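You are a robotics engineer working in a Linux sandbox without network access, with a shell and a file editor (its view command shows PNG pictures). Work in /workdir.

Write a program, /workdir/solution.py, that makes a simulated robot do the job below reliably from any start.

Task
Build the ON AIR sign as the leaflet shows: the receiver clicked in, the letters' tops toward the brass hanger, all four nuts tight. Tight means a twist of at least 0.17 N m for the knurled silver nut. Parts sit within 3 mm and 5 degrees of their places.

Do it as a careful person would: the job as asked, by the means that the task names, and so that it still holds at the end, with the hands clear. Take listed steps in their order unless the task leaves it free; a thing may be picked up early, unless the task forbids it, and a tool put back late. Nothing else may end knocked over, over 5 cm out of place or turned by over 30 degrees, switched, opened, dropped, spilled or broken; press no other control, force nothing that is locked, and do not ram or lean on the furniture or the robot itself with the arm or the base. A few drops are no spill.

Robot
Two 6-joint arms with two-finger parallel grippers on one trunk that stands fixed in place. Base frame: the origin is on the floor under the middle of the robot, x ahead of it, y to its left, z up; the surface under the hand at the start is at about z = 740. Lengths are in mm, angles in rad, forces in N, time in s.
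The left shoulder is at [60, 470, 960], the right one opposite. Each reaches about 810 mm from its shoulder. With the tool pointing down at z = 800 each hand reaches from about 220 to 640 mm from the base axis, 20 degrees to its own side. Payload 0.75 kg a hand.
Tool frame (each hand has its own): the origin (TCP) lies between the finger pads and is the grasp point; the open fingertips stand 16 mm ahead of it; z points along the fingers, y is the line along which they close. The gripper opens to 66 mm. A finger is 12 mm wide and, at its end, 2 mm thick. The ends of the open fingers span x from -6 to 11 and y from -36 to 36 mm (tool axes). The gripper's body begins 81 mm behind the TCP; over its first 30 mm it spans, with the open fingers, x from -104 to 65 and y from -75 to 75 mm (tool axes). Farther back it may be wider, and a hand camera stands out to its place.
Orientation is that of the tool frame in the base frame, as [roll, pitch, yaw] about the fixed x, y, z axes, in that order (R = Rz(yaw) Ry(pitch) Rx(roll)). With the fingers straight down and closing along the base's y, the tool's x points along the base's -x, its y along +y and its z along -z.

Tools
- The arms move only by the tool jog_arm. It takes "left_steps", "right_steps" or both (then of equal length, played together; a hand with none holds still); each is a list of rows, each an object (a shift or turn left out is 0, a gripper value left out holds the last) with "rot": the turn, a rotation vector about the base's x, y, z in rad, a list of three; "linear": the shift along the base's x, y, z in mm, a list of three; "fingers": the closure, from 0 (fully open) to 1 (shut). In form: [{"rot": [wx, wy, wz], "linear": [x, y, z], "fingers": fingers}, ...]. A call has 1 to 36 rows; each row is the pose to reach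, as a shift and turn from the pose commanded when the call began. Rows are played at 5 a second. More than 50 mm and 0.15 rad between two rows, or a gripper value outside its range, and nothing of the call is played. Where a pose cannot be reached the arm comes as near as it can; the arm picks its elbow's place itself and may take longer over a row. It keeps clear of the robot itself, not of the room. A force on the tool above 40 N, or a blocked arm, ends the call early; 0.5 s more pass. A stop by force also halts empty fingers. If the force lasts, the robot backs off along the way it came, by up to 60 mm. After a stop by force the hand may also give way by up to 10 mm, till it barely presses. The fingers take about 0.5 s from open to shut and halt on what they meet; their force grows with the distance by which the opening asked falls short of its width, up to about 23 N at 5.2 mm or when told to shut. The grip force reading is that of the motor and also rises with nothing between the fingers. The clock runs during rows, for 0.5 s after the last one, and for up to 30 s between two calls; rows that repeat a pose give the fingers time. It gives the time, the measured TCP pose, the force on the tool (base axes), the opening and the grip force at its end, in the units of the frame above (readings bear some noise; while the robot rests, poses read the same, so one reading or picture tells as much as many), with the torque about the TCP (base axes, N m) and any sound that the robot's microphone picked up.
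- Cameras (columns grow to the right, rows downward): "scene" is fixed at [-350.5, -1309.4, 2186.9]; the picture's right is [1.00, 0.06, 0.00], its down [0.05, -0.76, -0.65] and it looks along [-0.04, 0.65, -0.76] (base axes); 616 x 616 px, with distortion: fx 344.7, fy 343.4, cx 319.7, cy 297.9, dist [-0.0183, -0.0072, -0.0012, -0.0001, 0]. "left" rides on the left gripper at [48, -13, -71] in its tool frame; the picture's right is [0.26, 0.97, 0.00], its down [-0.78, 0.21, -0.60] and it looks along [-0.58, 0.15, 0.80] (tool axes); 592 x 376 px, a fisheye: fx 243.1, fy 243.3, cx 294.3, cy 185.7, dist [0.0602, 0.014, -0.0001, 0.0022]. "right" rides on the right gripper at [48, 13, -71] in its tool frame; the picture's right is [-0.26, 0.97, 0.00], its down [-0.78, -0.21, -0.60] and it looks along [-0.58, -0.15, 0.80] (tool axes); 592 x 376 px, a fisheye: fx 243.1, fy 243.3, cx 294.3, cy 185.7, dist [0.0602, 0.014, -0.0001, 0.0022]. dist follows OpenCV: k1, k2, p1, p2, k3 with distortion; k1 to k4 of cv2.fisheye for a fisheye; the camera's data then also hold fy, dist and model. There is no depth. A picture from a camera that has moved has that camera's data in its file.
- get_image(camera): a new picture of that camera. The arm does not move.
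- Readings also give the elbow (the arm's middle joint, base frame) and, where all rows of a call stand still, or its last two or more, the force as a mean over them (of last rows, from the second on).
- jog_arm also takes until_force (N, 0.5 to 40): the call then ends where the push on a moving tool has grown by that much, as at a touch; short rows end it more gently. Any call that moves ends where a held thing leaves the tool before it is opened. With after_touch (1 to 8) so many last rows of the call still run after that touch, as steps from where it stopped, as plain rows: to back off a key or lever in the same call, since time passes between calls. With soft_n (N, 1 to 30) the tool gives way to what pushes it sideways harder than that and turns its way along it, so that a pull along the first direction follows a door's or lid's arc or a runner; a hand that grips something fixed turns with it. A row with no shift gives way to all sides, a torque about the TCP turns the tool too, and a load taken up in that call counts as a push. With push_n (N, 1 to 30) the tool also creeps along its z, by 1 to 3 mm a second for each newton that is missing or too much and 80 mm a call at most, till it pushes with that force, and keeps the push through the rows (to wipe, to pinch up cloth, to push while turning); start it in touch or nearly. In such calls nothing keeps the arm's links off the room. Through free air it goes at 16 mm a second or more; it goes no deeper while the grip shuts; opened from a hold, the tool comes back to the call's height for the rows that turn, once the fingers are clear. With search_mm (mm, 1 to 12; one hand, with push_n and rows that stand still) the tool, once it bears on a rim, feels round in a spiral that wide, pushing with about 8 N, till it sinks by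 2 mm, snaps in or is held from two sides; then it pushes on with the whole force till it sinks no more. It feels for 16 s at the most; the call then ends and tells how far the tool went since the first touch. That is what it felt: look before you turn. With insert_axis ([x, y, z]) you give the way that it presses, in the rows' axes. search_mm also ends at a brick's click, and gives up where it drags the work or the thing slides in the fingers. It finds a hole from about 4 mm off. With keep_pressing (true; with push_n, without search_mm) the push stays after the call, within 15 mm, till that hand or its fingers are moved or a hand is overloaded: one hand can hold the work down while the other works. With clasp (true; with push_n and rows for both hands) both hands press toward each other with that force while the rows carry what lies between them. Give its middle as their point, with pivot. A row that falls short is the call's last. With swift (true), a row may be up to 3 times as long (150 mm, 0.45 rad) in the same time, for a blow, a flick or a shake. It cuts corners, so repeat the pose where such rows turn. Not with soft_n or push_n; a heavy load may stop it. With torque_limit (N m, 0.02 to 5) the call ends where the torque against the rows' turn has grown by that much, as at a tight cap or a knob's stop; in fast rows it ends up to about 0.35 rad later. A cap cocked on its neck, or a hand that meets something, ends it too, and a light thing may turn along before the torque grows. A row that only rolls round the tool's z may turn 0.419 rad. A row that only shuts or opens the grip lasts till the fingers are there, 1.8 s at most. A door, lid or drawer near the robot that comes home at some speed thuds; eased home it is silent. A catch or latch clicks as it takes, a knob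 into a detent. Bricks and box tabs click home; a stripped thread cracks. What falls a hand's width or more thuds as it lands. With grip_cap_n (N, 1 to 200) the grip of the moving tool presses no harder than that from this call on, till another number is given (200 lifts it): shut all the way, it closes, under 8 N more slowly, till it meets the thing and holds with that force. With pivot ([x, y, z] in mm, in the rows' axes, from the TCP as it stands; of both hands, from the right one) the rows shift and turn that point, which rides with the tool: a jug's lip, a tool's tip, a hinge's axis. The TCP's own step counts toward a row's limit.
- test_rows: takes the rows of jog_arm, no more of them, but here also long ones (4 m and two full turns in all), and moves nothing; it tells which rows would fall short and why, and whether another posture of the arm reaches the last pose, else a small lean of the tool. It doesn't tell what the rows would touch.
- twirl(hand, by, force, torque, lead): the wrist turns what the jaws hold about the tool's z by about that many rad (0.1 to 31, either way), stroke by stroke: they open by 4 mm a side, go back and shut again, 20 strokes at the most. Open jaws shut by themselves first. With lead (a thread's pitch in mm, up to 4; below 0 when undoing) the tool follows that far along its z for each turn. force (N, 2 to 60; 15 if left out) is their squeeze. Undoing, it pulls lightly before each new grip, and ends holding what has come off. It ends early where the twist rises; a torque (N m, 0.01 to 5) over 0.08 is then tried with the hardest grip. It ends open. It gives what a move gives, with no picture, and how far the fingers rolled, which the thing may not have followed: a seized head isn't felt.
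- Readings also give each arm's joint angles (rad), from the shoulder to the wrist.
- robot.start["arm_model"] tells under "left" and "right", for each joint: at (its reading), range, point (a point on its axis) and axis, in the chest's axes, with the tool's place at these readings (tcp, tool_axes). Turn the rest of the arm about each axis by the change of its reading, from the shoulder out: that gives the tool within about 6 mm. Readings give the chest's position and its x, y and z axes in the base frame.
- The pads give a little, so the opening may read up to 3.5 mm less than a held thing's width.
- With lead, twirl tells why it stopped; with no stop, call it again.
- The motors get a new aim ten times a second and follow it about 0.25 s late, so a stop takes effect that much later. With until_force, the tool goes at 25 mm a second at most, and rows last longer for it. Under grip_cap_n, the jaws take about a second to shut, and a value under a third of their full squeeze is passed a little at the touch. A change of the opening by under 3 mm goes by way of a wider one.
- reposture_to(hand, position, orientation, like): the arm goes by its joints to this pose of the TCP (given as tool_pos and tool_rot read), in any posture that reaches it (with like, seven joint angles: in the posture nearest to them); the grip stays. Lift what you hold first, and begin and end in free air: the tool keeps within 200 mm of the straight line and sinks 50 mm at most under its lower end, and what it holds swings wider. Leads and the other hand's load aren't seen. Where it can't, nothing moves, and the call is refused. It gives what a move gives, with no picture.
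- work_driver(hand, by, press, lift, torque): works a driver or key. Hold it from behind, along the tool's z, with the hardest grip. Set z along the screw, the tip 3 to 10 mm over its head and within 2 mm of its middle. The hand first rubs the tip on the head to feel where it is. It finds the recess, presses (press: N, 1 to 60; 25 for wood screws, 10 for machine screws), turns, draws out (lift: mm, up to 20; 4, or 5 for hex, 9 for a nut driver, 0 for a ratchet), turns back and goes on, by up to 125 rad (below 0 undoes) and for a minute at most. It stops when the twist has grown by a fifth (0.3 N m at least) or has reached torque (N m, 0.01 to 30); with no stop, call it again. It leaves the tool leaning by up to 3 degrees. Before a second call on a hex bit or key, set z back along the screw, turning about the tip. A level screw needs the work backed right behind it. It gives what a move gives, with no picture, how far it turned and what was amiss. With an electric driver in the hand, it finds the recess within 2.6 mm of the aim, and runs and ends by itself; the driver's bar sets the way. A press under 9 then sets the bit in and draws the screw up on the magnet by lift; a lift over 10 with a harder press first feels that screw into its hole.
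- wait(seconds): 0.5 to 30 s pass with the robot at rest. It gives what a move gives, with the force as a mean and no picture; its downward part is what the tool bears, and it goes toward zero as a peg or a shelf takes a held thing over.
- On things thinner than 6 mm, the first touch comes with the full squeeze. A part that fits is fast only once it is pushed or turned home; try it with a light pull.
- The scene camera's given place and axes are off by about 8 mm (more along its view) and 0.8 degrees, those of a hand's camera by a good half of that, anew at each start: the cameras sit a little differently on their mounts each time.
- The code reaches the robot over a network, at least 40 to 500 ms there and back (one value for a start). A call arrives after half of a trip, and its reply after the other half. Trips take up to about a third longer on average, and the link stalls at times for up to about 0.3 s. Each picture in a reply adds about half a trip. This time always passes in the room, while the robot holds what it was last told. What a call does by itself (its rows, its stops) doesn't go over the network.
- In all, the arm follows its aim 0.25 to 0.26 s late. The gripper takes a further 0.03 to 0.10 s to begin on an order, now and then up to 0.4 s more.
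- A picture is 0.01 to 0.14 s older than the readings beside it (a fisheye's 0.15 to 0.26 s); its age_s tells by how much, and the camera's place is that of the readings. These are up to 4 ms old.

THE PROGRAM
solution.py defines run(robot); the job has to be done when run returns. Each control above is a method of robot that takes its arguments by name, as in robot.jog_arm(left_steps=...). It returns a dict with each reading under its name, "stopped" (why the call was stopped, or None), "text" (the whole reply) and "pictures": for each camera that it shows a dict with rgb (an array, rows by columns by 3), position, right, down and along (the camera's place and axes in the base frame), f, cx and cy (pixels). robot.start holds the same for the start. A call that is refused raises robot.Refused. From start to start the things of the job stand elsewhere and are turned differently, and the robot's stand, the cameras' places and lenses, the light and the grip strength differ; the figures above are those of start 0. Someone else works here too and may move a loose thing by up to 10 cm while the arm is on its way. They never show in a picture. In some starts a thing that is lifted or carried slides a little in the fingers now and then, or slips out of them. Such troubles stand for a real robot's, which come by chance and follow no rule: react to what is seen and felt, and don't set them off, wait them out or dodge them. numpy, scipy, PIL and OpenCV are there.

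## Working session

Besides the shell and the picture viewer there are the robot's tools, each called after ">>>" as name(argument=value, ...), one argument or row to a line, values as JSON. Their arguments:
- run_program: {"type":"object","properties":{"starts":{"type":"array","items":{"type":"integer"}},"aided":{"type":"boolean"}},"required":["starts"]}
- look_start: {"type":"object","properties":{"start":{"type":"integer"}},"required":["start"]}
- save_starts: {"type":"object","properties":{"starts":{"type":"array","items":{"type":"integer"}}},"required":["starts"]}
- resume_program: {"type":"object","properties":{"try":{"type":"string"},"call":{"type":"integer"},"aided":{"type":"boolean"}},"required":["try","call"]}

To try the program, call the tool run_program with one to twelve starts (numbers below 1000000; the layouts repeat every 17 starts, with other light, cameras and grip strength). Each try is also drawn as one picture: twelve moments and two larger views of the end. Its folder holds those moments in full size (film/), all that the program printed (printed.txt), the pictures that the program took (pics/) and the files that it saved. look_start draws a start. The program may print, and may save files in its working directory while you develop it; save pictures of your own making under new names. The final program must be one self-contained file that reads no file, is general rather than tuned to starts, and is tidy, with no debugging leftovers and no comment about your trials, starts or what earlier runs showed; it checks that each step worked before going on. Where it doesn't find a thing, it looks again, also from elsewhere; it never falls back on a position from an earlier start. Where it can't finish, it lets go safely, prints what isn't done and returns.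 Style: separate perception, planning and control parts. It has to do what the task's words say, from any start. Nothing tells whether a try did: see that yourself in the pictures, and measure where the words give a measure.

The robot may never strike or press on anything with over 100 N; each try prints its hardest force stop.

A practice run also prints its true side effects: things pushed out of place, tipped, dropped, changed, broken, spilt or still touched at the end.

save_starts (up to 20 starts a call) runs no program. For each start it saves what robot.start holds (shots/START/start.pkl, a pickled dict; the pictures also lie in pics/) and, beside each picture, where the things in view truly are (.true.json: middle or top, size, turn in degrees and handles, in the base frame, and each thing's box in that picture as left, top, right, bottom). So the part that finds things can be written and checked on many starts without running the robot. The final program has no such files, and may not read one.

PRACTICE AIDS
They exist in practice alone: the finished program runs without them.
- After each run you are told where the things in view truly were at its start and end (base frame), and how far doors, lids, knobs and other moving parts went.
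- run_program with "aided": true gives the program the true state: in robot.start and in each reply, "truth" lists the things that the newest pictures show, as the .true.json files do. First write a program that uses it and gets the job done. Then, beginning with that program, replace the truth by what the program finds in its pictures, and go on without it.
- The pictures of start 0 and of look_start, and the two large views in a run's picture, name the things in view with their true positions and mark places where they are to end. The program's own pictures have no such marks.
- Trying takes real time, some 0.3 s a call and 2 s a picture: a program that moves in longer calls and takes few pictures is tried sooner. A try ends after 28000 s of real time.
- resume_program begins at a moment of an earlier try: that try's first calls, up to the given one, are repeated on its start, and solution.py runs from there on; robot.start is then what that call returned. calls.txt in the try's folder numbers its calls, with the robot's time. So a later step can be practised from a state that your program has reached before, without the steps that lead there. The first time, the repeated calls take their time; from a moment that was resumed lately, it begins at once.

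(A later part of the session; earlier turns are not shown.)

View /workdir/tmp/a.png

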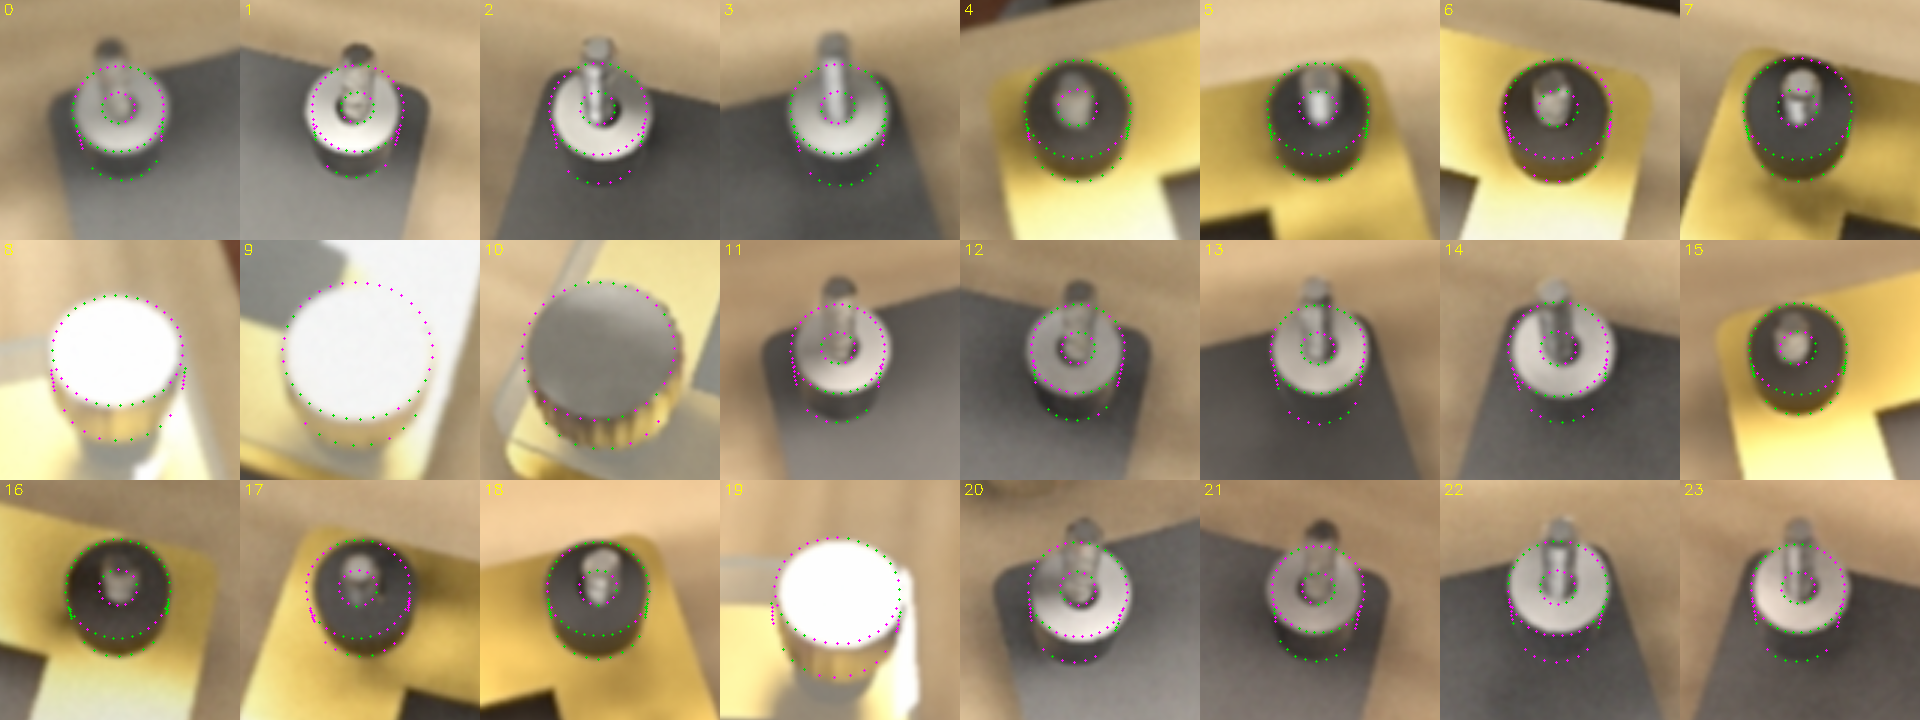

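```bash
cd /workdir && wc -l src/* && cat build.sh && cat src/a_geometry.py src/b_kit.py
```

```text
  158 src/a_geometry.py
   72 src/b_kit.py
  369 src/c_edges.py
   75 src/d_calib.py
   81 src/dev.py
  267 src/e_find.py
  162 src/f_scene.py
  356 src/g_plan.py
  198 src/h_control.py
  324 src/i_job.py
 2062 total
#!/bin/bash
# ./build.sh [RUN CALL [extra.py]] -> dev build with recorder (optionally with a snapshot for resume_program)
cd /workdir; cat src/[a-z]_*.py src/dev.py > solution.py
if [ -n "$1" ]; then python - "$1" "$2" <<'P'
import pickle,sys,zlib,base64
S=pickle.load(open(f'runs/{sys.argv[1]}/snaps.pkl','rb'))
open('solution.py','a').write('\nRESUME = %r\n'%base64.b64encode(zlib.compress(pickle.dumps(S[int(sys.argv[2])],protocol=4))).decode())
P
fi
[ -n "$3" ] && cat $3 >> solution.py
python -c "import ast;ast.parse(open('solution.py').read())"; python -m pyflakes solution.py 2>/dev/null | grep -v "REC\|BUILDER"; true
"""Builds the ON AIR sign.

Parts of this file: geometry and the kit's measures, perception, planning, control, the job.
Lengths are in mm, angles in rad. A pose is a 4 x 4 matrix; a step is six numbers, a shift and
a rotation vector in the pose's own axes.
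"""
import functools
import itertools
from dataclasses import dataclass, field

import cv2
import numpy as np
from scipy.spatial import cKDTree
from scipy.spatial.transform import Rotation

# =====================================================================================
# Geometry
# =====================================================================================

HANDS = ("left", "right")
UP = np.array([0.0, 0.0, 1.0])
norm = np.linalg.norm


def rot(vector):
    return cv2.Rodrigues(np.array(vector, float))[0]


def rotvec(matrix):
    return Rotation.from_matrix(matrix).as_rotvec()


def rot_x(angle):
    return rot([angle, 0, 0])


def rot_y(angle):
    return rot([0, angle, 0])


def rot_z(angle):
    return rot([0, 0, angle])


def pose(position=(0, 0, 0), axes=None):
    result = np.eye(4)
    result[:3, 3] = position
    if axes is not None:
        result[:3, :3] = axes
    return result


def level_pose(xy, z, yaw=0.0):
    return pose([xy[0], xy[1], z], rot_z(yaw))


def inverse(a):
    return pose(-a[:3, :3].T @ a[:3, 3], a[:3, :3].T)


def stepped(a, step):
    return a @ pose(step[:3], rot(step[3:]))


def step_between(a, b):
    change = inverse(a) @ b
    return np.r_[change[:3, 3], rotvec(change[:3, :3])]


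def raised(a, height):
    return pose([0, 0, height]) @ a


def blend(a, b, share):
    return stepped(a, share * step_between(a, b))


def carry(a, points):
    return np.asarray(points, float) @ a[:3, :3].T + a[:3, 3]


def adjoint(a):
    """Turns a step in the axes of `a` into the same motion in the axes that `a` is given in."""
    axes = a[:3, :3]
    return np.block([[axes, np.cross(a[:3, 3], axes.T).T], [np.zeros((3, 3)), axes]])


def yaw_of(a):
    return float(np.arctan2(a[1, 0], a[0, 0]))


def lean_of(a):
    return float(np.arccos(np.clip(abs(a[2, 2]), 0, 1)))


def wrapped(angle, period=2 * np.pi):
    return (angle + period / 2) % period - period / 2


def spread(shift, height, lean, yaw):
    """Covariance of a step, from its standard deviations."""
    return np.diag(np.square([shift, shift, height, lean, lean, yaw]))


class Kinematics:
    """One arm as its motors see it: joint angles to the tool's pose and back."""

    UPPER_ARM, FOREARM, HAND = np.array([60.0, 0.0, 300.0]), 300.0, 199.7
    TOOL_AXES = np.array([[0.0, 0, 1], [0, 1, 0], [-1, 0, 0]])
    LOW = np.array([-3.0, -1.75, 0.45, -3.0, -1.75, -2.95])
    HIGH = np.array([3.0, 1.18, 3.0, 3.0, 2.12, 2.95])

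    def __init__(self, hand):
        self.sign = -1 if hand == "left" else 1
        self.shoulder = np.array([60.0, -470.0 * self.sign, 960.0])

    def forward(self, q):
        axes = rot_z(self.sign * q[0]) @ rot_y(q[1])
        elbow = self.shoulder + axes @ self.UPPER_ARM
        axes = axes @ rot_y(q[2] - np.pi / 2)
        wrist = elbow + self.FOREARM * axes[:, 0]
        axes = axes @ rot_x(self.sign * q[3]) @ rot_y(q[4]) @ rot_x(self.sign * q[5])
        return pose(wrist + self.HAND * axes[:, 0], axes @ self.TOOL_AXES)

    def backward(self, tool):
        """Joint angles with the elbow up, or None where the wrist is out of reach."""
        wrist = tool[:3, 3] - self.HAND * tool[:3, 2] - self.shoulder
        far, upper, fore = norm(wrist), norm(self.UPPER_ARM), self.FOREARM
        if not 50 < far < upper + fore:
            return None
        heading = np.arctan2(wrist[1], wrist[0])
        kink = np.arctan2(self.UPPER_ARM[0], self.UPPER_ARM[2])
        rise = np.arcsin(wrist[2] / far) + np.arccos((upper**2 + far**2 - fore**2) / (2 * upper * far))
        shoulder = np.pi / 2 - kink - rise
        elbow = np.pi + kink - np.arccos((upper**2 + fore**2 - far**2) / (2 * upper * fore))
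        rest = (rot_z(heading) @ rot_y(shoulder + elbow - np.pi / 2)).T @ tool[:3, :3] @ self.TOOL_AXES.T
        return np.array([self.sign * heading, shoulder, elbow,
                         self.sign * np.arctan2(rest[1, 0], -rest[2, 0]),
                         np.arccos(np.clip(rest[0, 0], -1, 1)),
                         self.sign * np.arctan2(rest[0, 1], rest[0, 2])])

    def slopes(self, q, point):
        """How a point on the tool shifts, and the tool turns about the vertical, with each joint."""
        here = self.forward(q)
        moved = [self.forward(q + 1e-5 * unit) for unit in np.eye(6)]
        return np.array([np.r_[carry(there, point) - carry(here, point), rotvec(there[:3, :3] @ here[:3, :3].T)[2]]
                         for there in moved]).T / 1e-5

    def allows(self, q):
        return q is not None and bool(np.all(q > self.LOW) and np.all(q < self.HIGH)) \
            and q[4] > 0.3 and abs(q[3]) < 1.5


def tool_pose(position, yaw=0.0, lean=0.0):
    """Fingers down with the camera looking along `yaw`, then leaning that way by `lean`."""
    return pose(position, rot_z(yaw) @ rot_y(-lean) @ np.diag([-1.0, 1.0, -1.0]))


# =====================================================================================
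# The kit. A thing's own frame has its origin in the middle of its top face; the board's
# +y points to the hanger, the plate's +y to the tops of the letters.
# =====================================================================================

TABLE, TABLE_EDGE = 740.0, 200.0
PANEL = (100.0, 75.0)
HANGER = (14.0, 12.0), (0.0, 87.0)
WINDOW = (72.0, 47.0)
SHEET = 5.0
STUDS = np.array([[84.0, 59.0], [-84.0, 59.0], [-84.0, -59.0], [84.0, -59.0]])
STUD_RADIUS, STUD_HEIGHT = 3.0, 55.0
SOCKET_AT, SOCKET_OUTER, SOCKET_INNER, SOCKET_HEIGHT = (0.0, -18.0), (25.6, 15.6), (22.8, 12.8), 6.0
RECEIVER = (22.0, 12.0)
HEIGHT = {"board": 14.0, "receiver": 17.0, "long": 25.0, "short": 14.0, "nut": 14.0, "frame": SHEET, "plate": SHEET}
RADIUS = {"long": 9.5, "short": 9.3, "nut": 12.5, "receiver": 25.0}
FACE_RADIUS = {"long": 9.55, "short": 9.3, "nut": 11.75}
BORE = {"long": 3.4, "short": 3.4, "frame": 3.5}
ROUND, PANELS = ("long", "short", "nut"), ("frame", "plate")
NAMES = {"board": "back board", "receiver": "receiver", "long": "long silver spacer", "frame": "gold frame",
         "short": "short black spacer", "plate": "lettered plate", "nut": "knurled nut"}
# The height of each part's top face over the board's, once it is in its place.
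SEAT = {"receiver": 17.0, "long": 25.0, "frame": 30.0, "short": 44.0, "plate": 49.0, "nut": 63.0}
# How far each part goes down from meeting the studs' tips, or the socket's rim, to its place.
ENTRY = {kind: (SOCKET_HEIGHT if kind == "receiver" else STUD_HEIGHT) - SEAT[kind] + HEIGHT[kind] for kind in SEAT}

# The wooden H that the frame or the plate comes on: its bars' half sizes and middles.
REST_BARS = [((7, 80), (55, 0)), ((7, 80), (-55, 0)), ((55, 7), (0, 0))]
REST_HEIGHT = 14.0

LETTER_RADIUS, LETTER_AXIS, LETTER_FOOT = 2.85, 10.0, 1.7
LETTER_STROKES = [(-42.9, 22.9, -42.9, 42.0), (-10.9, 22.9, -10.9, 42.0), (-35.3, 50.0, -17.3, 50.0),
                  (11.0, 4.9, 11.0, 53.0), (43.1, 4.9, 43.1, 53.0), (18.6, 48.9, 35.6, 8.8),
                  (-59.6, -51.8, -44.2, -7.4), (-22.1, -52.4, -37.3, -8.1), (-48.3, -38.8, -31.3, -38.8),
                  (0.0, -52.1, 0.0, -5.1), (24.0, -52.1, 24.0, -5.1), (28.8, -7.9, 41.8, -7.9),
                  (28.8, -30.0, 41.8, -29.6), (40.3, -36.6, 53.1, -51.9)]
LETTER_BOWS = [(-26.9, 24.7, 16.6, 200, 340), (42.0, -18.9, 10.7, -80, 80)]

# The fingers in tool axes, as (x, distance outward from half the opening, z).
FINGERTIP = 16.35
FINGER_HULLS = [
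    [(-1.1, 0, 16.3), (9, 0, 16.3), (-0.5, 2, 16.3), (9, 2, 16.3), (-26.5, 7.3, -54), (20, 5.8, -40),
     (20, 27, -40), (-20, 27, -50), (20, 7.6, -58), (-24, 7.8, -59)],
    [(19, 5.8, -38), (19, 27, -38), (25, 6.5, -45), (25, 28, -45), (28.5, 7, -53), (28.5, 29, -53),
     (26, 8, -61), (26, 30, -61), (10, 7, -55), (10, 28, -55)],
    [(-26, 7.3, -55), (23, 7.5, -58), (23, 31, -58), (-26, 30, -55), (-20, 8, -70), (23, 8, -72),
     (23, 32, -72), (-20, 30, -70)]]
GRIPPER_BOXES = [((-104, -75, -111), (65, 75, -81)), ((28, -36, -85), (66, 36, -62))]
OPEN = 66.0


def mouths(kind):
    """The points on a part's underside at which it meets the studs or the socket."""
    places = STUDS if kind in PANELS else np.zeros((1, 2))
    return np.c_[places, np.full(len(places), -HEIGHT[kind])]


def letter_spine(pitch):
    """Points along the middle of the letters, and the direction of the stroke at each."""
    points, along = [], []
    for stroke in LETTER_STROKES:
        a, b = np.array(stroke[:2]), np.array(stroke[2:])
        count = int(norm(b - a) / pitch)
        points.append(a + (np.arange(count)[:, None] + 0.5) / count * (b - a))
        along.append(np.tile((b - a) / norm(b - a), (count, 1)))
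    for x, y, radius, first, last in LETTER_BOWS:
        angle = np.radians(np.linspace(first, last, int(35 / pitch)))
        points.append(np.c_[x + radius * np.cos(angle), y + radius * np.sin(angle)])
        along.append(np.c_[-np.sin(angle), np.cos(angle)])
    return np.vstack(points), np.vstack(along)
```

```bash
cd /workdir && cat src/h_control.py src/dev.py
```

```text
# =====================================================================================
# Control
# =====================================================================================

class Trouble(Exception):
    """A step did not work out."""


@dataclass
class Slack:
    """How far a tool may be from its goal."""
    shift: float
    height: float
    lean: float
    yaw: float


class Arms:
    """Moves the arms in true poses, making up for their calibrated errors and their joints' friction."""

    def __init__(self, robot, calibration):
        self.robot, self.calibration = robot, calibration
        self.q, self.reading, self._blind = {}, None, {}
        self.lag = {hand: np.zeros(6) for hand in HANDS}
        self._read(robot.start)
        self.nominal_mount = {hand: inverse(calibration.kinematics[hand].forward(self.q[hand]))
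                              @ self._camera_pose(robot.start["pictures"][hand]) for hand in HANDS}
        calibration.mount = dict(self.nominal_mount)

    @staticmethod
    def _camera_pose(picture):
        axes = Rotation.from_matrix(np.c_[picture["right"], picture["down"], picture["along"]]).as_matrix()
        return pose(picture["position"], axes)

    def _read(self, reply):
        self.reading = reply
        for hand in HANDS:
            axes = Rotation.from_euler("xyz", reply[hand + "_tool_rot"]).as_matrix()
            q = self.calibration.kinematics[hand].backward(pose(reply[hand + "_tool_pos"], axes))
            self.q[hand] = np.delete(reply[hand + "_joint angles"], 2) if q is None else q
        return reply

    def tool(self, hand):
        return self.calibration.tool(hand, self.q[hand])

    def gap(self, hand):
        return self.reading[hand + "_finger_gap"]

    def look(self, hand):
        picture = self.robot.get_image(camera=hand)["pictures"][hand]
        q = self.calibration.kinematics[hand].backward(self._camera_pose(picture) @ inverse(self.nominal_mount[hand]))
        self.q[hand] = self.q[hand] if q is None else q
        image = cv2.GaussianBlur(np.asarray(picture["rgb"], np.float32), (0, 0), 0.7)
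        return self.prepare(View(hand, self.q[hand], self.gap(hand), Lens(picture), image))

    def prepare(self, view):
        mount = self.calibration.mount[view.hand]
        key = (round(view.gap), mount.tobytes())
        if key not in self._blind:
            self._blind[key] = view.lens.blind(mount, view.gap)
        view.blind = self._blind[key]
        view.wood = table_colour(view, self.calibration.camera(view))
        return view

    def _sag(self, hand, q):
        """How far the joints' commands lie from their readings by gravity, and by friction on top of that."""
        kinematics = self.calibration.kinematics[hand]
        reach = norm((carry(kinematics.forward(q), -kinematics.HAND * UP) - kinematics.shoulder)[:2]) / 500
        return (np.array([0.0, 0.005 - 0.0256 * reach, -0.013, -0.001, 0.004, 0.005]),
                np.array([0.0035, 0.0139 * reach - 0.001, 0.0075, 0.0025, 0.0025, 0.0048]))

    def _jog(self, hand, rows, opening=None, **options):
        if opening is not None:
            rows = [dict(row, fingers=float(np.clip(1 - opening / OPEN, 0, 1))) for row in rows]
        reply = self._read(self.robot.jog_arm(**{hand + "_steps": rows}, **options))
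        if reply["stopped"] or "push_n" in options:
            self.lag[hand] = -self._sag(hand, self.q[hand])[0]
        trace_jog(self, hand, options, reply)
        if reply["stopped"] and not options:
            raise Trouble(f"the {hand} arm stopped: {reply['stopped']}")
        return reply

    def _play(self, hand, aims, opening=None, trust=0.5, **options):
        """Aims the joints at these readings, a row each. `trust`: the share of a miss that is taken for lag."""
        kinematics = self.calibration.kinematics[hand]
        origin = kinematics.forward(self.q[hand] + self._sag(hand, self.q[hand])[0] + self.lag[hand])
        commands = [kinematics.forward(q + self._sag(hand, q)[0]) for q in aims]
        rows = [{"linear": (command[:3, 3] - origin[:3, 3]).tolist(),
                 "rot": rotvec(command[:3, :3] @ origin[:3, :3].T).tolist()} for command in commands]
        reply = self._jog(hand, rows, opening, **options)
        if not reply["stopped"]:
            self.lag[hand] = trust * np.clip(aims[-1] - self.q[hand], -0.06, 0.06)
        return reply

    def _through(self, hand, targets, opening=None, trust=0.5, **options):
        """Leads each joint by its friction while it moves, and leaves it unloaded at the end."""
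        aims, previous, lead = [], self.q[hand], np.zeros(6)
        for q in targets:
            moving = np.abs(q - previous) > 0.0007
            lead = np.where(moving, np.sign(q - previous), lead)
            previous = np.where(moving, q, previous)
            aims.append(q + lead * self._sag(hand, q)[1])
        aims += [aims[-1], aims[-1], targets[-1]]
        while aims:
            count = 30 if len(aims) > 36 else 36
            batch, aims = aims[:count], aims[count:]
            reply = self._play(hand, batch, opening, 1.0 if aims else trust, **options)
            if reply["stopped"]:
                break
        return reply

    def follow(self, hand, path, pace=36.0, opening=None, **options):
        """Moves along these tool poses, `pace` mm a row at the most. Gives the last reply."""
        lengths = [max(norm(step[:3]), norm(step[3:]) * 320, 1e-6) for step in map(step_between, path, path[1:])]
        marks = np.r_[0, np.cumsum(lengths)]
        count = int(np.ceil(marks[-1] / pace))
        strides = np.r_[0.35, 0.8, np.ones(count - 2), 0.8, 0.35, 0.1] if count > 2 else np.ones(count)
        targets = []
        for mark in np.cumsum(strides) / strides.sum() * marks[-1]:
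            i = min(np.searchsorted(marks, mark) - 1, len(lengths) - 1)
            targets.append(self.calibration.joints(hand, blend(path[i], path[i + 1], (mark - marks[i]) / lengths[i])))
        if any(q is None for q in targets):
            raise Trouble("a pose was out of reach")
        reply = self._through(hand, targets, opening, **options)
        trace("moved", hand, path[-1][:3, 3], "by", float(marks[-1]), "miss", self.tool(hand)[:3, 3] - path[-1][:3, 3], np.degrees(step_between(path[-1], self.tool(hand))[3:]))
        return reply

    def move(self, hand, goal, pace=20.0, **options):
        return self.follow(hand, [self.tool(hand), goal], pace, **options)

    def _corrections(self, hand, goal, point, slack):
        """The joint changes that bring a point on the tool to its place; joints that are near enough rest."""
        q, aim = self.q[hand], self.calibration.joints(hand, goal)
        if aim is None:
            raise Trouble("a pose was out of reach")
        slopes = self.calibration.kinematics[hand].slopes(q, point)
        change = np.where(np.abs(aim - q) > slack.lean, aim - q, 0.0)
        free = [0, 1, 2, 5]
        change[free] = 0
        miss = np.r_[carry(goal, point) - carry(self.tool(hand), point), rotvec(goal[:3, :3] @ self.tool(hand)[:3, :3].T)[2]]
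        change[free] = np.linalg.solve(slopes[:, free], miss - slopes @ change)
        if abs(change[5]) < slack.yaw:
            change[5] = 0
            change[:3] = np.linalg.solve(slopes[:3, :3], miss[:3] - slopes[:3, 3:] @ change[3:])
        dip = slopes[:3, 1] / norm(slopes[:3, 1])
        if abs(change[0]) * norm(slopes[:3, 0]) < slack.shift:
            change[0] = 0
        if abs(change[2]) * norm(np.cross(slopes[:3, 2], dip)) < slack.shift:
            change[2] = 0
        change[1] = (miss[2] - np.delete(slopes[2] * change, 1).sum()) / slopes[2, 1]
        if abs(change[1] * slopes[2, 1]) < slack.height:
            change[1] = 0
        return change

    def settle(self, hand, goal, slack, point=(0, 0, 0), tries=6):
        """Nudges the joints one by one till the tool is there. Gives the number of nudges."""
        for nudges in range(tries):
            change, before = self._corrections(hand, goal, point, slack), self.q[hand]
            if not change.any():
                return nudges
            self._through(hand, [before + change * share for share in (0.6, 1.0)])
            trace("nudge", 1000 * change, 1000 * (self.q[hand] - before), carry(self.tool(hand), point) - carry(goal, point))
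        return tries

    def dip_line(self, hand, point):
        """The way that a point on the tool goes for each mm that the shoulder alone lowers it."""
        slope = self.calibration.kinematics[hand].slopes(self.q[hand], point)[:3, 1]
        return slope / -slope[2]

    def dip(self, hand, depth, point):
        """Lowers the tool by the shoulder joint alone, which keeps it to its line within a fraction of a mm."""
        slope = self.calibration.kinematics[hand].slopes(self.q[hand], point)[2, 1]
        change = -depth / slope * np.eye(6)[1]
        self._through(hand, [self.q[hand] + share * change for share in np.linspace(0.1, 1, 5)], trust=1.0)

    def set_opening(self, hand, opening, **options):
        return self._jog(hand, [{}] * 3, opening, **options)

    def press(self, hand, force, rows=3, **options):
        """Presses along the fingers with this force."""
        return self._jog(hand, [{}] * rows, push_n=force, **options)

    def feel_in(self, hand, width):
        """Presses down and feels round for the hole."""
        return self.press(hand, 9, search_mm=width, insert_axis=[0, 0, -1])

    def roll_room(self, hand):
        """How far the wrist can still turn clockwise, and anticlockwise, as seen from behind the tool."""
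        roll = self.calibration.kinematics[hand].sign * self.q[hand][5]
        return Kinematics.HIGH[5] - roll, roll - Kinematics.LOW[5]

    def roll(self, hand, angle, pace=0.13, **options):
        """Turns the wrist's last joint alone, clockwise as seen from behind the tool."""
        change = self.calibration.kinematics[hand].sign * angle * np.eye(6)[5]
        shares = np.linspace(0, 1, int(abs(angle) / pace) + 2)[1:]
        return self._through(hand, [self.q[hand] + share * change for share in shares], **options)




class Recorder:
    def __init__(self, robot):
        self.robot, self.start, self.Refused, self.log = robot, robot.start, robot.Refused, []

    def __getattr__(self, name):
        def call(**k):
            try:
                r = getattr(self.robot, name)(**k)
            except self.Refused as e:
                self.log.append((name, k, {'refused': str(e)})); raise
            self.log.append((name, k, r)); return r
        return call


_run, _init = run, Builder.__init__
TRACE, SNAPS, RESUME = [], {}, None


def snapshot(b):
    import copy
    t = lambda x: x and (x.kind, x.pose, x.weight)
    s = b.scene
    return copy.deepcopy(dict(cal={k: v for k, v in vars(b.calibration).items() if k != 'kinematics'}, arms={k: v for k, v in vars(b.arms).items() if k in ('q', 'lag', 'nominal_mount')},
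        parts=[t(p) for p in s.parts], panels={k: t(p) for k, p in s.panels.items()}, load={k: t(p) for k, p in b.load.items()},
        scene={k: v for k, v in vars(s).items() if k not in ('parts', 'panels')}))


def restore(b, d):
    t = lambda x: x and Thing(*x)
    vars(b.calibration).update(d['cal']); vars(b.arms).update(d['arms']); vars(b.scene).update(d['scene'])
    b.scene.parts = [t(p) for p in d['parts']]; b.scene.panels = {k: t(p) for k, p in d['panels'].items()}; b.load = {k: t(p) for k, p in d['load'].items()}


def _dev_init(self, robot):
    globals()['BUILDER'] = self
    if RESUME:
        import pickle, base64, zlib
        fake = dict(position=[0, 0, 0], right=[1, 0, 0], down=[0, 1, 0], along=[0, 0, 1])
        robot.start = dict(robot.start, pictures={h: fake for h in HANDS})
    _init(self, robot)
    if RESUME: restore(self, pickle.loads(zlib.decompress(base64.b64decode(RESUME))))


Builder.__init__ = _dev_init


def run(robot):
    import pickle, traceback
    rec = Recorder(robot)
    globals()['REC'] = rec
    try:
        _run(rec)
    except Exception:
        trace('CRASH', traceback.format_exc()); raise
    finally:
        pickle.dump((rec.start, rec.log), open('log.pkl', 'wb')); pickle.dump(SNAPS, open('snaps.pkl', 'wb'))
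        if TRACE: open('trace.txt', 'w').write('\n'.join(TRACE) + '\n')


def trace(*a):
    np.set_printoptions(precision=2, suppress=True, linewidth=220)
    TRACE.append('%d ' % len(REC.log) + ' '.join('%.2f' % x if isinstance(x, float) else str(x) for x in a))
    if a[0] in ('STEP', 'FIT', 'SNAP'): SNAPS[len(REC.log)] = snapshot(BUILDER)


def said(r):
    import re
    return ' | '.join(l for l in r['text'].split('\n') if not re.match('(left|right)[_ ]|chest|t: ', l))


def trace_jog(arms, hand, options, reply):
    if reply["stopped"] or options or "heard" in reply["text"]:
        trace("jog", hand, options, arms.tool(hand)[:3, 3], reply[hand + "_wrist_force"], arms.gap(hand), said(reply))


def trace_aim(b, hand, mouth, height, point, rounds):
    load, tool = b.load[hand], b.arms.tool(hand); M = mouths(load.kind)
    off = carry(tool @ load.pose, M) + height * b.arms.dip_line(hand, point) - carry(mouth, M)
    trace("aim", load.kind, rounds, "h %.1f" % height, (off @ tool[:3, :3] * [1, 1, -1]).ravel(), "yaw %.2f" % np.degrees(step_between(mouth, tool @ load.pose)[5]))
```

```bash
cd /workdir && cat src/i_job.py
```

```text
# =====================================================================================
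# The job
# =====================================================================================

class Builder:
    """Looks, plans and moves, one checked step after another."""

    # The left hand's views of the table as (x, y, z, yaw, lean, opening); the right hand's are their mirror image.
    SURVEY = [(280, 400, 930, 0, -0.15, 66), (290, 230, 930, 0, -0.1, 66), (290, 60, 930, 0, -0.1, 66),
              (400, 40, 920, -0.9, 0, 66), (380, 100, 900, -0.2, 0.1, 33), (470, 70, 920, -0.5, 0.3, 66),
              (540, 230, 930, -0.2, 0.3, 66), (480, 230, 930, -1.4, 0.1, 66), (530, 400, 930, 0, 0.1, 66),
              (410, 400, 930, 0, 0, 66)]
    SIDE = {"left": 1, "right": -1}

    def __init__(self, robot):
        self.calibration, self.scene = Calibration(), Scene()
        self.arms = Arms(robot, self.calibration)
        self.planner = Planner(self.calibration, self.scene)
        self.load = {hand: None for hand in HANDS}

    # ----- getting about and looking

    def travel(self, hand, goal, opening=None):
        other = HANDS[hand == "left"]
        if self.SIDE[other] * self.arms.tool(other)[1, 3] < 330 and self.SIDE[hand] * goal[1, 3] < 330:
            self.park(other)
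        load = self.load[hand]
        points = gripper_points(round(max(self.arms.gap(hand), opening or 0)))
        points = points if load is None else np.vstack([points, load_points(load)])
        path = self.planner.path(hand, self.arms.tool(hand), goal, points, self.planner.relief())
        if path is None:
            raise Trouble("a pose was out of reach")
        self.arms.follow(hand, path, 22.0 if load and load.kind in PANELS else 36.0, opening)

    def park(self, hand):
        self.travel(hand, tool_pose([280, 400 * self.SIDE[hand], 930], 0, -0.15), OPEN)

    def look_at(self, xy, turn=0.0):
        hand, tool = self.planner.viewpoint(xy, turn)
        self.travel(hand, tool, OPEN)
        return self.arms.look(hand)

    def look_over_table(self, shift=0.0):
        views = []
        for hand, side in self.SIDE.items():
            for x, y, z, yaw, lean, opening in self.SURVEY:
                self.travel(hand, tool_pose([x - shift, side * (y + shift), z], side * yaw, lean), opening)
                views.append(self.arms.look(hand))
        return views

    def survey(self):
        for hand in HANDS:
            self.park(hand)
        views = self.look_over_table()
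        for hand in HANDS:
            self.calibration.mount[hand] = fit_mount([v for v in views if v.hand == hand], self.arms.nominal_mount[hand])[0]
        views = [self.arms.prepare(view) for view in views]
        if not all(calibrate_on_board(views, self.calibration).values()):
            raise Trouble("the back board wasn't found")
        for kind in PANELS:
            panel = spot_panel(views, self.calibration, kind)
            if panel is None:
                raise Trouble(f"the {NAMES[kind]} wasn't found")
            self.scene.panels[kind] = panel
            rest = spot_rest(views, self.calibration, panel)
            if rest is not None:
                self.scene.rests[kind] = rest
        trace("rests", *[r[:3, 3] for r in self.scene.rests.values()])
        update_parts(self.scene, views, self.calibration)
        map_bare_table(self.scene, views, self.calibration)

    def look_again(self, xy):
        update_parts(self.scene, [self.look_at(xy, turn) for turn in (-0.8, 0.8)], self.calibration)

    # ----- taking and putting down

    def refit(self, hand, thing, span):
        view = self.arms.look(hand)
        camera = self.calibration.camera(view)
        if thing.kind in PANELS:
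            fit = refit_panel(view, camera, thing.kind, thing.pose, span)
            found = fit and fit.pose
        else:
            found = refit_part(view, camera, thing, span)
        if found is not None:
            thing.pose = found
        return found is not None

    def close_on(self, grasp, name):
        self.arms.set_opening(grasp.hand, 0)
        gap = self.arms.gap(grasp.hand)
        trace("grip", name, gap, grasp.width)
        if not grasp.width - 4.5 < gap < grasp.width + 1.5:
            self.arms.set_opening(grasp.hand, max(gap + 8, grasp.opening))
            raise Trouble(f"the fingers missed the {name}")

    def take(self, thing, grasp):
        hand, arms = grasp.hand, self.arms
        trace("TAKE", thing.kind, hand, thing.xy, "lean", lean_of(grasp.grip), "cost", float(grasp.cost))
        self.travel(hand, raised(thing.pose @ grasp.grip, 70), OPEN)
        seen = self.refit(hand, thing, 12)
        arms.move(hand, raised(thing.pose @ grasp.grip, max(HEIGHT[thing.kind], 14) + 10), opening=grasp.opening)
        if not self.refit(hand, thing, 6):
            arms.move(hand, raised(arms.tool(hand), 40))
            self.look_again(thing.xy)
            raise Trouble(f"the {NAMES[thing.kind]} was no longer in its place")
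        arms.move(hand, thing.pose @ grasp.grip, 8)
        arms.settle(hand, thing.pose @ grasp.grip, Slack(1.2, 1.2, 0.02, 0.03), tries=3)
        self.refit(hand, thing, 3)
        self.close_on(grasp, NAMES[thing.kind])
        self.load[hand] = Thing(thing.kind, gripped(thing, arms.tool(hand), grasp.grip))
        self.scene.remove(thing)
        arms.move(hand, raised(arms.tool(hand), 40), 10)
        self.check_load(hand, arms.look(hand))

    def check_load(self, hand, view):
        load = self.load[hand]
        held = measure_held(view, self.calibration.mount[hand], load.kind, load.pose)
        if held is not None:
            load.pose = held

    def let_go(self, hand, opening, rise):
        self.arms.set_opening(hand, opening)
        self.load[hand] = None
        self.arms.move(hand, raised(self.arms.tool(hand), rise), 12)

    def put_down(self, grasp, place):
        hand, load = grasp.hand, self.load[grasp.hand]
        self.travel(hand, raised(place, 25) @ inverse(load.pose))
        self.check_load(hand, self.arms.look(hand))
        self.arms.move(hand, raised(place, 3) @ inverse(load.pose), 8)
        point = carry(load.pose, -HEIGHT[load.kind] * UP)
        self.arms.dip(hand, (self.arms.tool(hand) @ load.pose)[2, 3] - place[2, 3] + 3, point)
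        now = self.arms.tool(hand) @ load.pose
        trace("put", now[:3, 3] - place[:3, 3], np.degrees(lean_of(now)))
        thing = Thing(load.kind, level_pose(now[:2, 3], place[2, 3], yaw_of(now)))
        self.let_go(hand, grasp.opening, 40)
        self.scene.add(thing)
        if not self.refit(hand, thing, 6):
            self.look_again(thing.xy)

    def transfer(self, part, taker, keep_free=None):
        plan = self.planner.transfer(part, taker, keep_free)
        if plan is not None:
            self.take(part, plan[0])
            self.put_down(*plan)
        return plan is not None

    # ----- the board

    def sight(self, hand):
        """The board as the hand's camera sees it now; the hand's load is measured in the same picture."""
        view, load = self.arms.look(hand), self.load[hand]
        if load:
            self.check_load(hand, view)
        board = track_board(view, self.calibration, self.scene, load.pose if load and load.kind == "frame" else None)
        return self.calibration.board() if board is None else board

    def slide_board(self, goal):
        grasp, arms = self.planner.board_grasp(goal), self.arms
        if grasp is None:
            raise Trouble("the back board can't be taken hold of")
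        hand = grasp.hand
        trace("SLIDE", hand, goal[:3, 3], lean_of(grasp.grip), grasp.width)
        self.travel(hand, raised(self.calibration.board() @ grasp.grip, 80), OPEN)
        arms.move(hand, raised(self.sight(hand) @ grasp.grip, 16), opening=grasp.opening)
        hold = self.sight(hand) @ grasp.grip
        arms.move(hand, hold, 8)
        arms.settle(hand, raised(hold, -0.5), Slack(1.5, 1.0, 0.02, 0.03), tries=3)
        board = self.sight(hand)
        self.close_on(grasp, "socket")
        held = inverse(arms.tool(hand)) @ board
        try:
            arms.move(hand, goal @ inverse(held), 7)
        finally:
            self.calibration.set_board(arms.tool(hand) @ held, 6, 0.1)
        self.let_go(hand, grasp.opening, 80)
        arms.set_opening(hand, OPEN)
        self.sight(hand)

    def bring_board(self):
        """Slides the board to where both arms reach it, after moving aside what lies in its way."""
        goal = self.planner.site()
        if goal is None:
            raise Trouble("no place was found for the back board")
        sweep = self.planner.sweep(goal)
        for _ in range(10):
            parts = self.planner.in_the_way(sweep)
            if not parts:
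                return self.slide_board(goal)
            if not any(self.transfer(part, self.planner.taker(part), sweep) for part in parts):
                break
        raise Trouble("the way for the back board can't be cleared")

    # ----- fitting

    def depths(self, hand, seat):
        """How deep the load is over its studs or in its socket, at each mouth, and how far it is to the side."""
        load = self.load[hand]
        off = carry(inverse(self.sight(hand)) @ self.arms.tool(hand) @ load.pose, mouths(load.kind)) - carry(seat, mouths(load.kind))
        trace("depths", ENTRY[load.kind] - off[:, 2], "aside", (off @ (seat @ inverse(load.pose))[:3, :3])[:, :2].ravel(), "F", self.arms.reading[hand + "_wrist_force"])
        return ENTRY[load.kind] - off[:, 2], norm(off[:, :2], axis=1).max()

    def aim(self, hand, seat):
        """Brings the load to 3 mm above its studs or socket, on the line that a dip will follow. Gives its height."""
        load, arms = self.load[hand], self.arms
        mouth = raised(seat, ENTRY[load.kind])
        slack = Slack(0.5, 1.5, 0.012, 0.03 if load.kind in ROUND else 0.01 if load.kind == "receiver" else 0.004)
        for _ in range(4):
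            board = self.sight(hand)
            point = carry(load.pose, -HEIGHT[load.kind] * UP)
            goal = pose(-3 * arms.dip_line(hand, point)) @ board @ mouth @ inverse(load.pose)
            if arms.settle(hand, goal, slack, point, tries=3) == 0:
                break
        height = (arms.tool(hand) @ load.pose)[2, 3] - (board @ mouth)[2, 3]
        trace_aim(self, hand, board @ mouth, height, point, _)
        return height

    def introduce(self, hand, seat):
        load, arms = self.load[hand], self.arms
        mouth = raised(seat, ENTRY[load.kind])
        self.travel(hand, self.calibration.board() @ raised(mouth, 20) @ inverse(load.pose))
        for attempt in range(5):
            arms.move(hand, self.sight(hand) @ raised(mouth, 5) @ inverse(load.pose), 10)
            arms.dip(hand, self.aim(hand, seat) + 7, carry(load.pose, -HEIGHT[load.kind] * UP))
            depths, aside = self.depths(hand, seat)
            if load.kind == "nut":
                if aside < 1.5:
                    return
            else:
                if depths.min() < 2.5:
                    arms.feel_in(hand, 3 + attempt // 2)
                    depths, aside = self.depths(hand, seat)
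                if depths.min() > 2.5 and aside < 3:
                    return
            arms.move(hand, raised(arms.tool(hand), depths.max() + 10), 6)
        raise Trouble(f"the {NAMES[load.kind]} would not go into its place")

    def fit(self, hand, stud):
        load, arms = self.load[hand], self.arms
        seat = self.planner.seat_for(hand, load, stud)
        if seat is None:
            raise Trouble(f"the place of the {NAMES[load.kind]} is out of reach")
        trace("FIT", load.kind, stud, hand, self.planner.distance(hand, carry(self.calibration.board(), seat[:3, 3])))
        self.introduce(hand, seat)
        if load.kind == "receiver":
            arms.press(hand, 9, 8)
            self.depths(hand, seat)
        elif load.kind == "nut":
            self.screw(hand, seat)
        else:
            arms.move(hand, self.calibration.board() @ raised(seat, -1.5) @ inverse(load.pose), 6)
            self.depths(hand, seat)
        self.let_go(hand, arms.gap(hand) + (7 if load.kind == "nut" else 12), 850 - arms.tool(hand)[2, 3])
        self.scene.fitted.add((load.kind, stud))
        arms.set_opening(hand, OPEN)
        self.sight(hand)

    def screw(self, hand, seat):
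        arms = self.arms
        for stroke in range(9):
            start = arms.q[hand][5]
            reply = arms.roll(hand, arms.roll_room(hand)[0], torque_limit=0.3)
            trace("stroke", stroke, float(arms.q[hand][5] - start), arms.tool(hand)[:3, 3], reply[hand + "_moment"], arms.gap(hand))
            track_board(arms.look(hand), self.calibration, self.scene)
            if reply["stopped"]:
                return
            arms.set_opening(hand, 31)
            arms.roll(hand, -min(arms.roll_room(hand)[1], 4.2))
            arms.set_opening(hand, 0)

    def fit_parts(self, kind):
        for _ in range(16):
            studs = [stud for stud in ([None] if kind == "receiver" else range(4)) if not self.scene.has(kind, stud)]
            if not studs:
                return
            trace("STEP", kind)
            choice = self.planner.next_part(kind, studs)
            if choice is not None:
                self.take(*choice[:2])
                self.fit(choice[1].hand, choice[2])
            elif not any(self.transfer(part, self.planner.hands_for(kind, studs[0])[0]) for part in self.scene.loose(kind)):
                self.uncover(kind)
        raise Trouble(f"no {NAMES[kind]} could be fetched")

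    def uncover(self, kind):
        plate = self.scene.panels.get("plate")
        plan = plate and self.planner.plate_aside()
        if plan:
            before = plate.xy
            self.take(plate, plan[0])
            self.put_down(*plan)
            self.look_again(before)
        else:
            update_parts(self.scene, self.look_over_table(), self.calibration)

    def fit_panel(self, kind):
        if self.scene.has(kind):
            return
        trace("STEP", kind)
        panel = self.scene.panels[kind]
        grasp = self.planner.panel_grasp(panel, self.calibration.board() @ seat_pose(kind))
        if grasp is None:
            raise Trouble(f"the {NAMES[kind]} is out of reach")
        self.take(panel, grasp)
        self.fit(grasp.hand, None)

    def build(self):
        if self.scene.bare is None:
            self.survey()
        trace("STEP", "board")
        if not self.scene.fitted and not np.isfinite(self.planner.site_cost(self.calibration.board())):
            self.bring_board()
        for kind in ("receiver", "long", "frame", "short", "plate", "nut"):
            self.fit_panel(kind) if kind in PANELS else self.fit_parts(kind)
        for hand in HANDS:
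            self.park(hand)


def run(robot):
    try:
        Builder(robot).build()
    except Trouble as trouble:
        print("Not done:", trouble)
```

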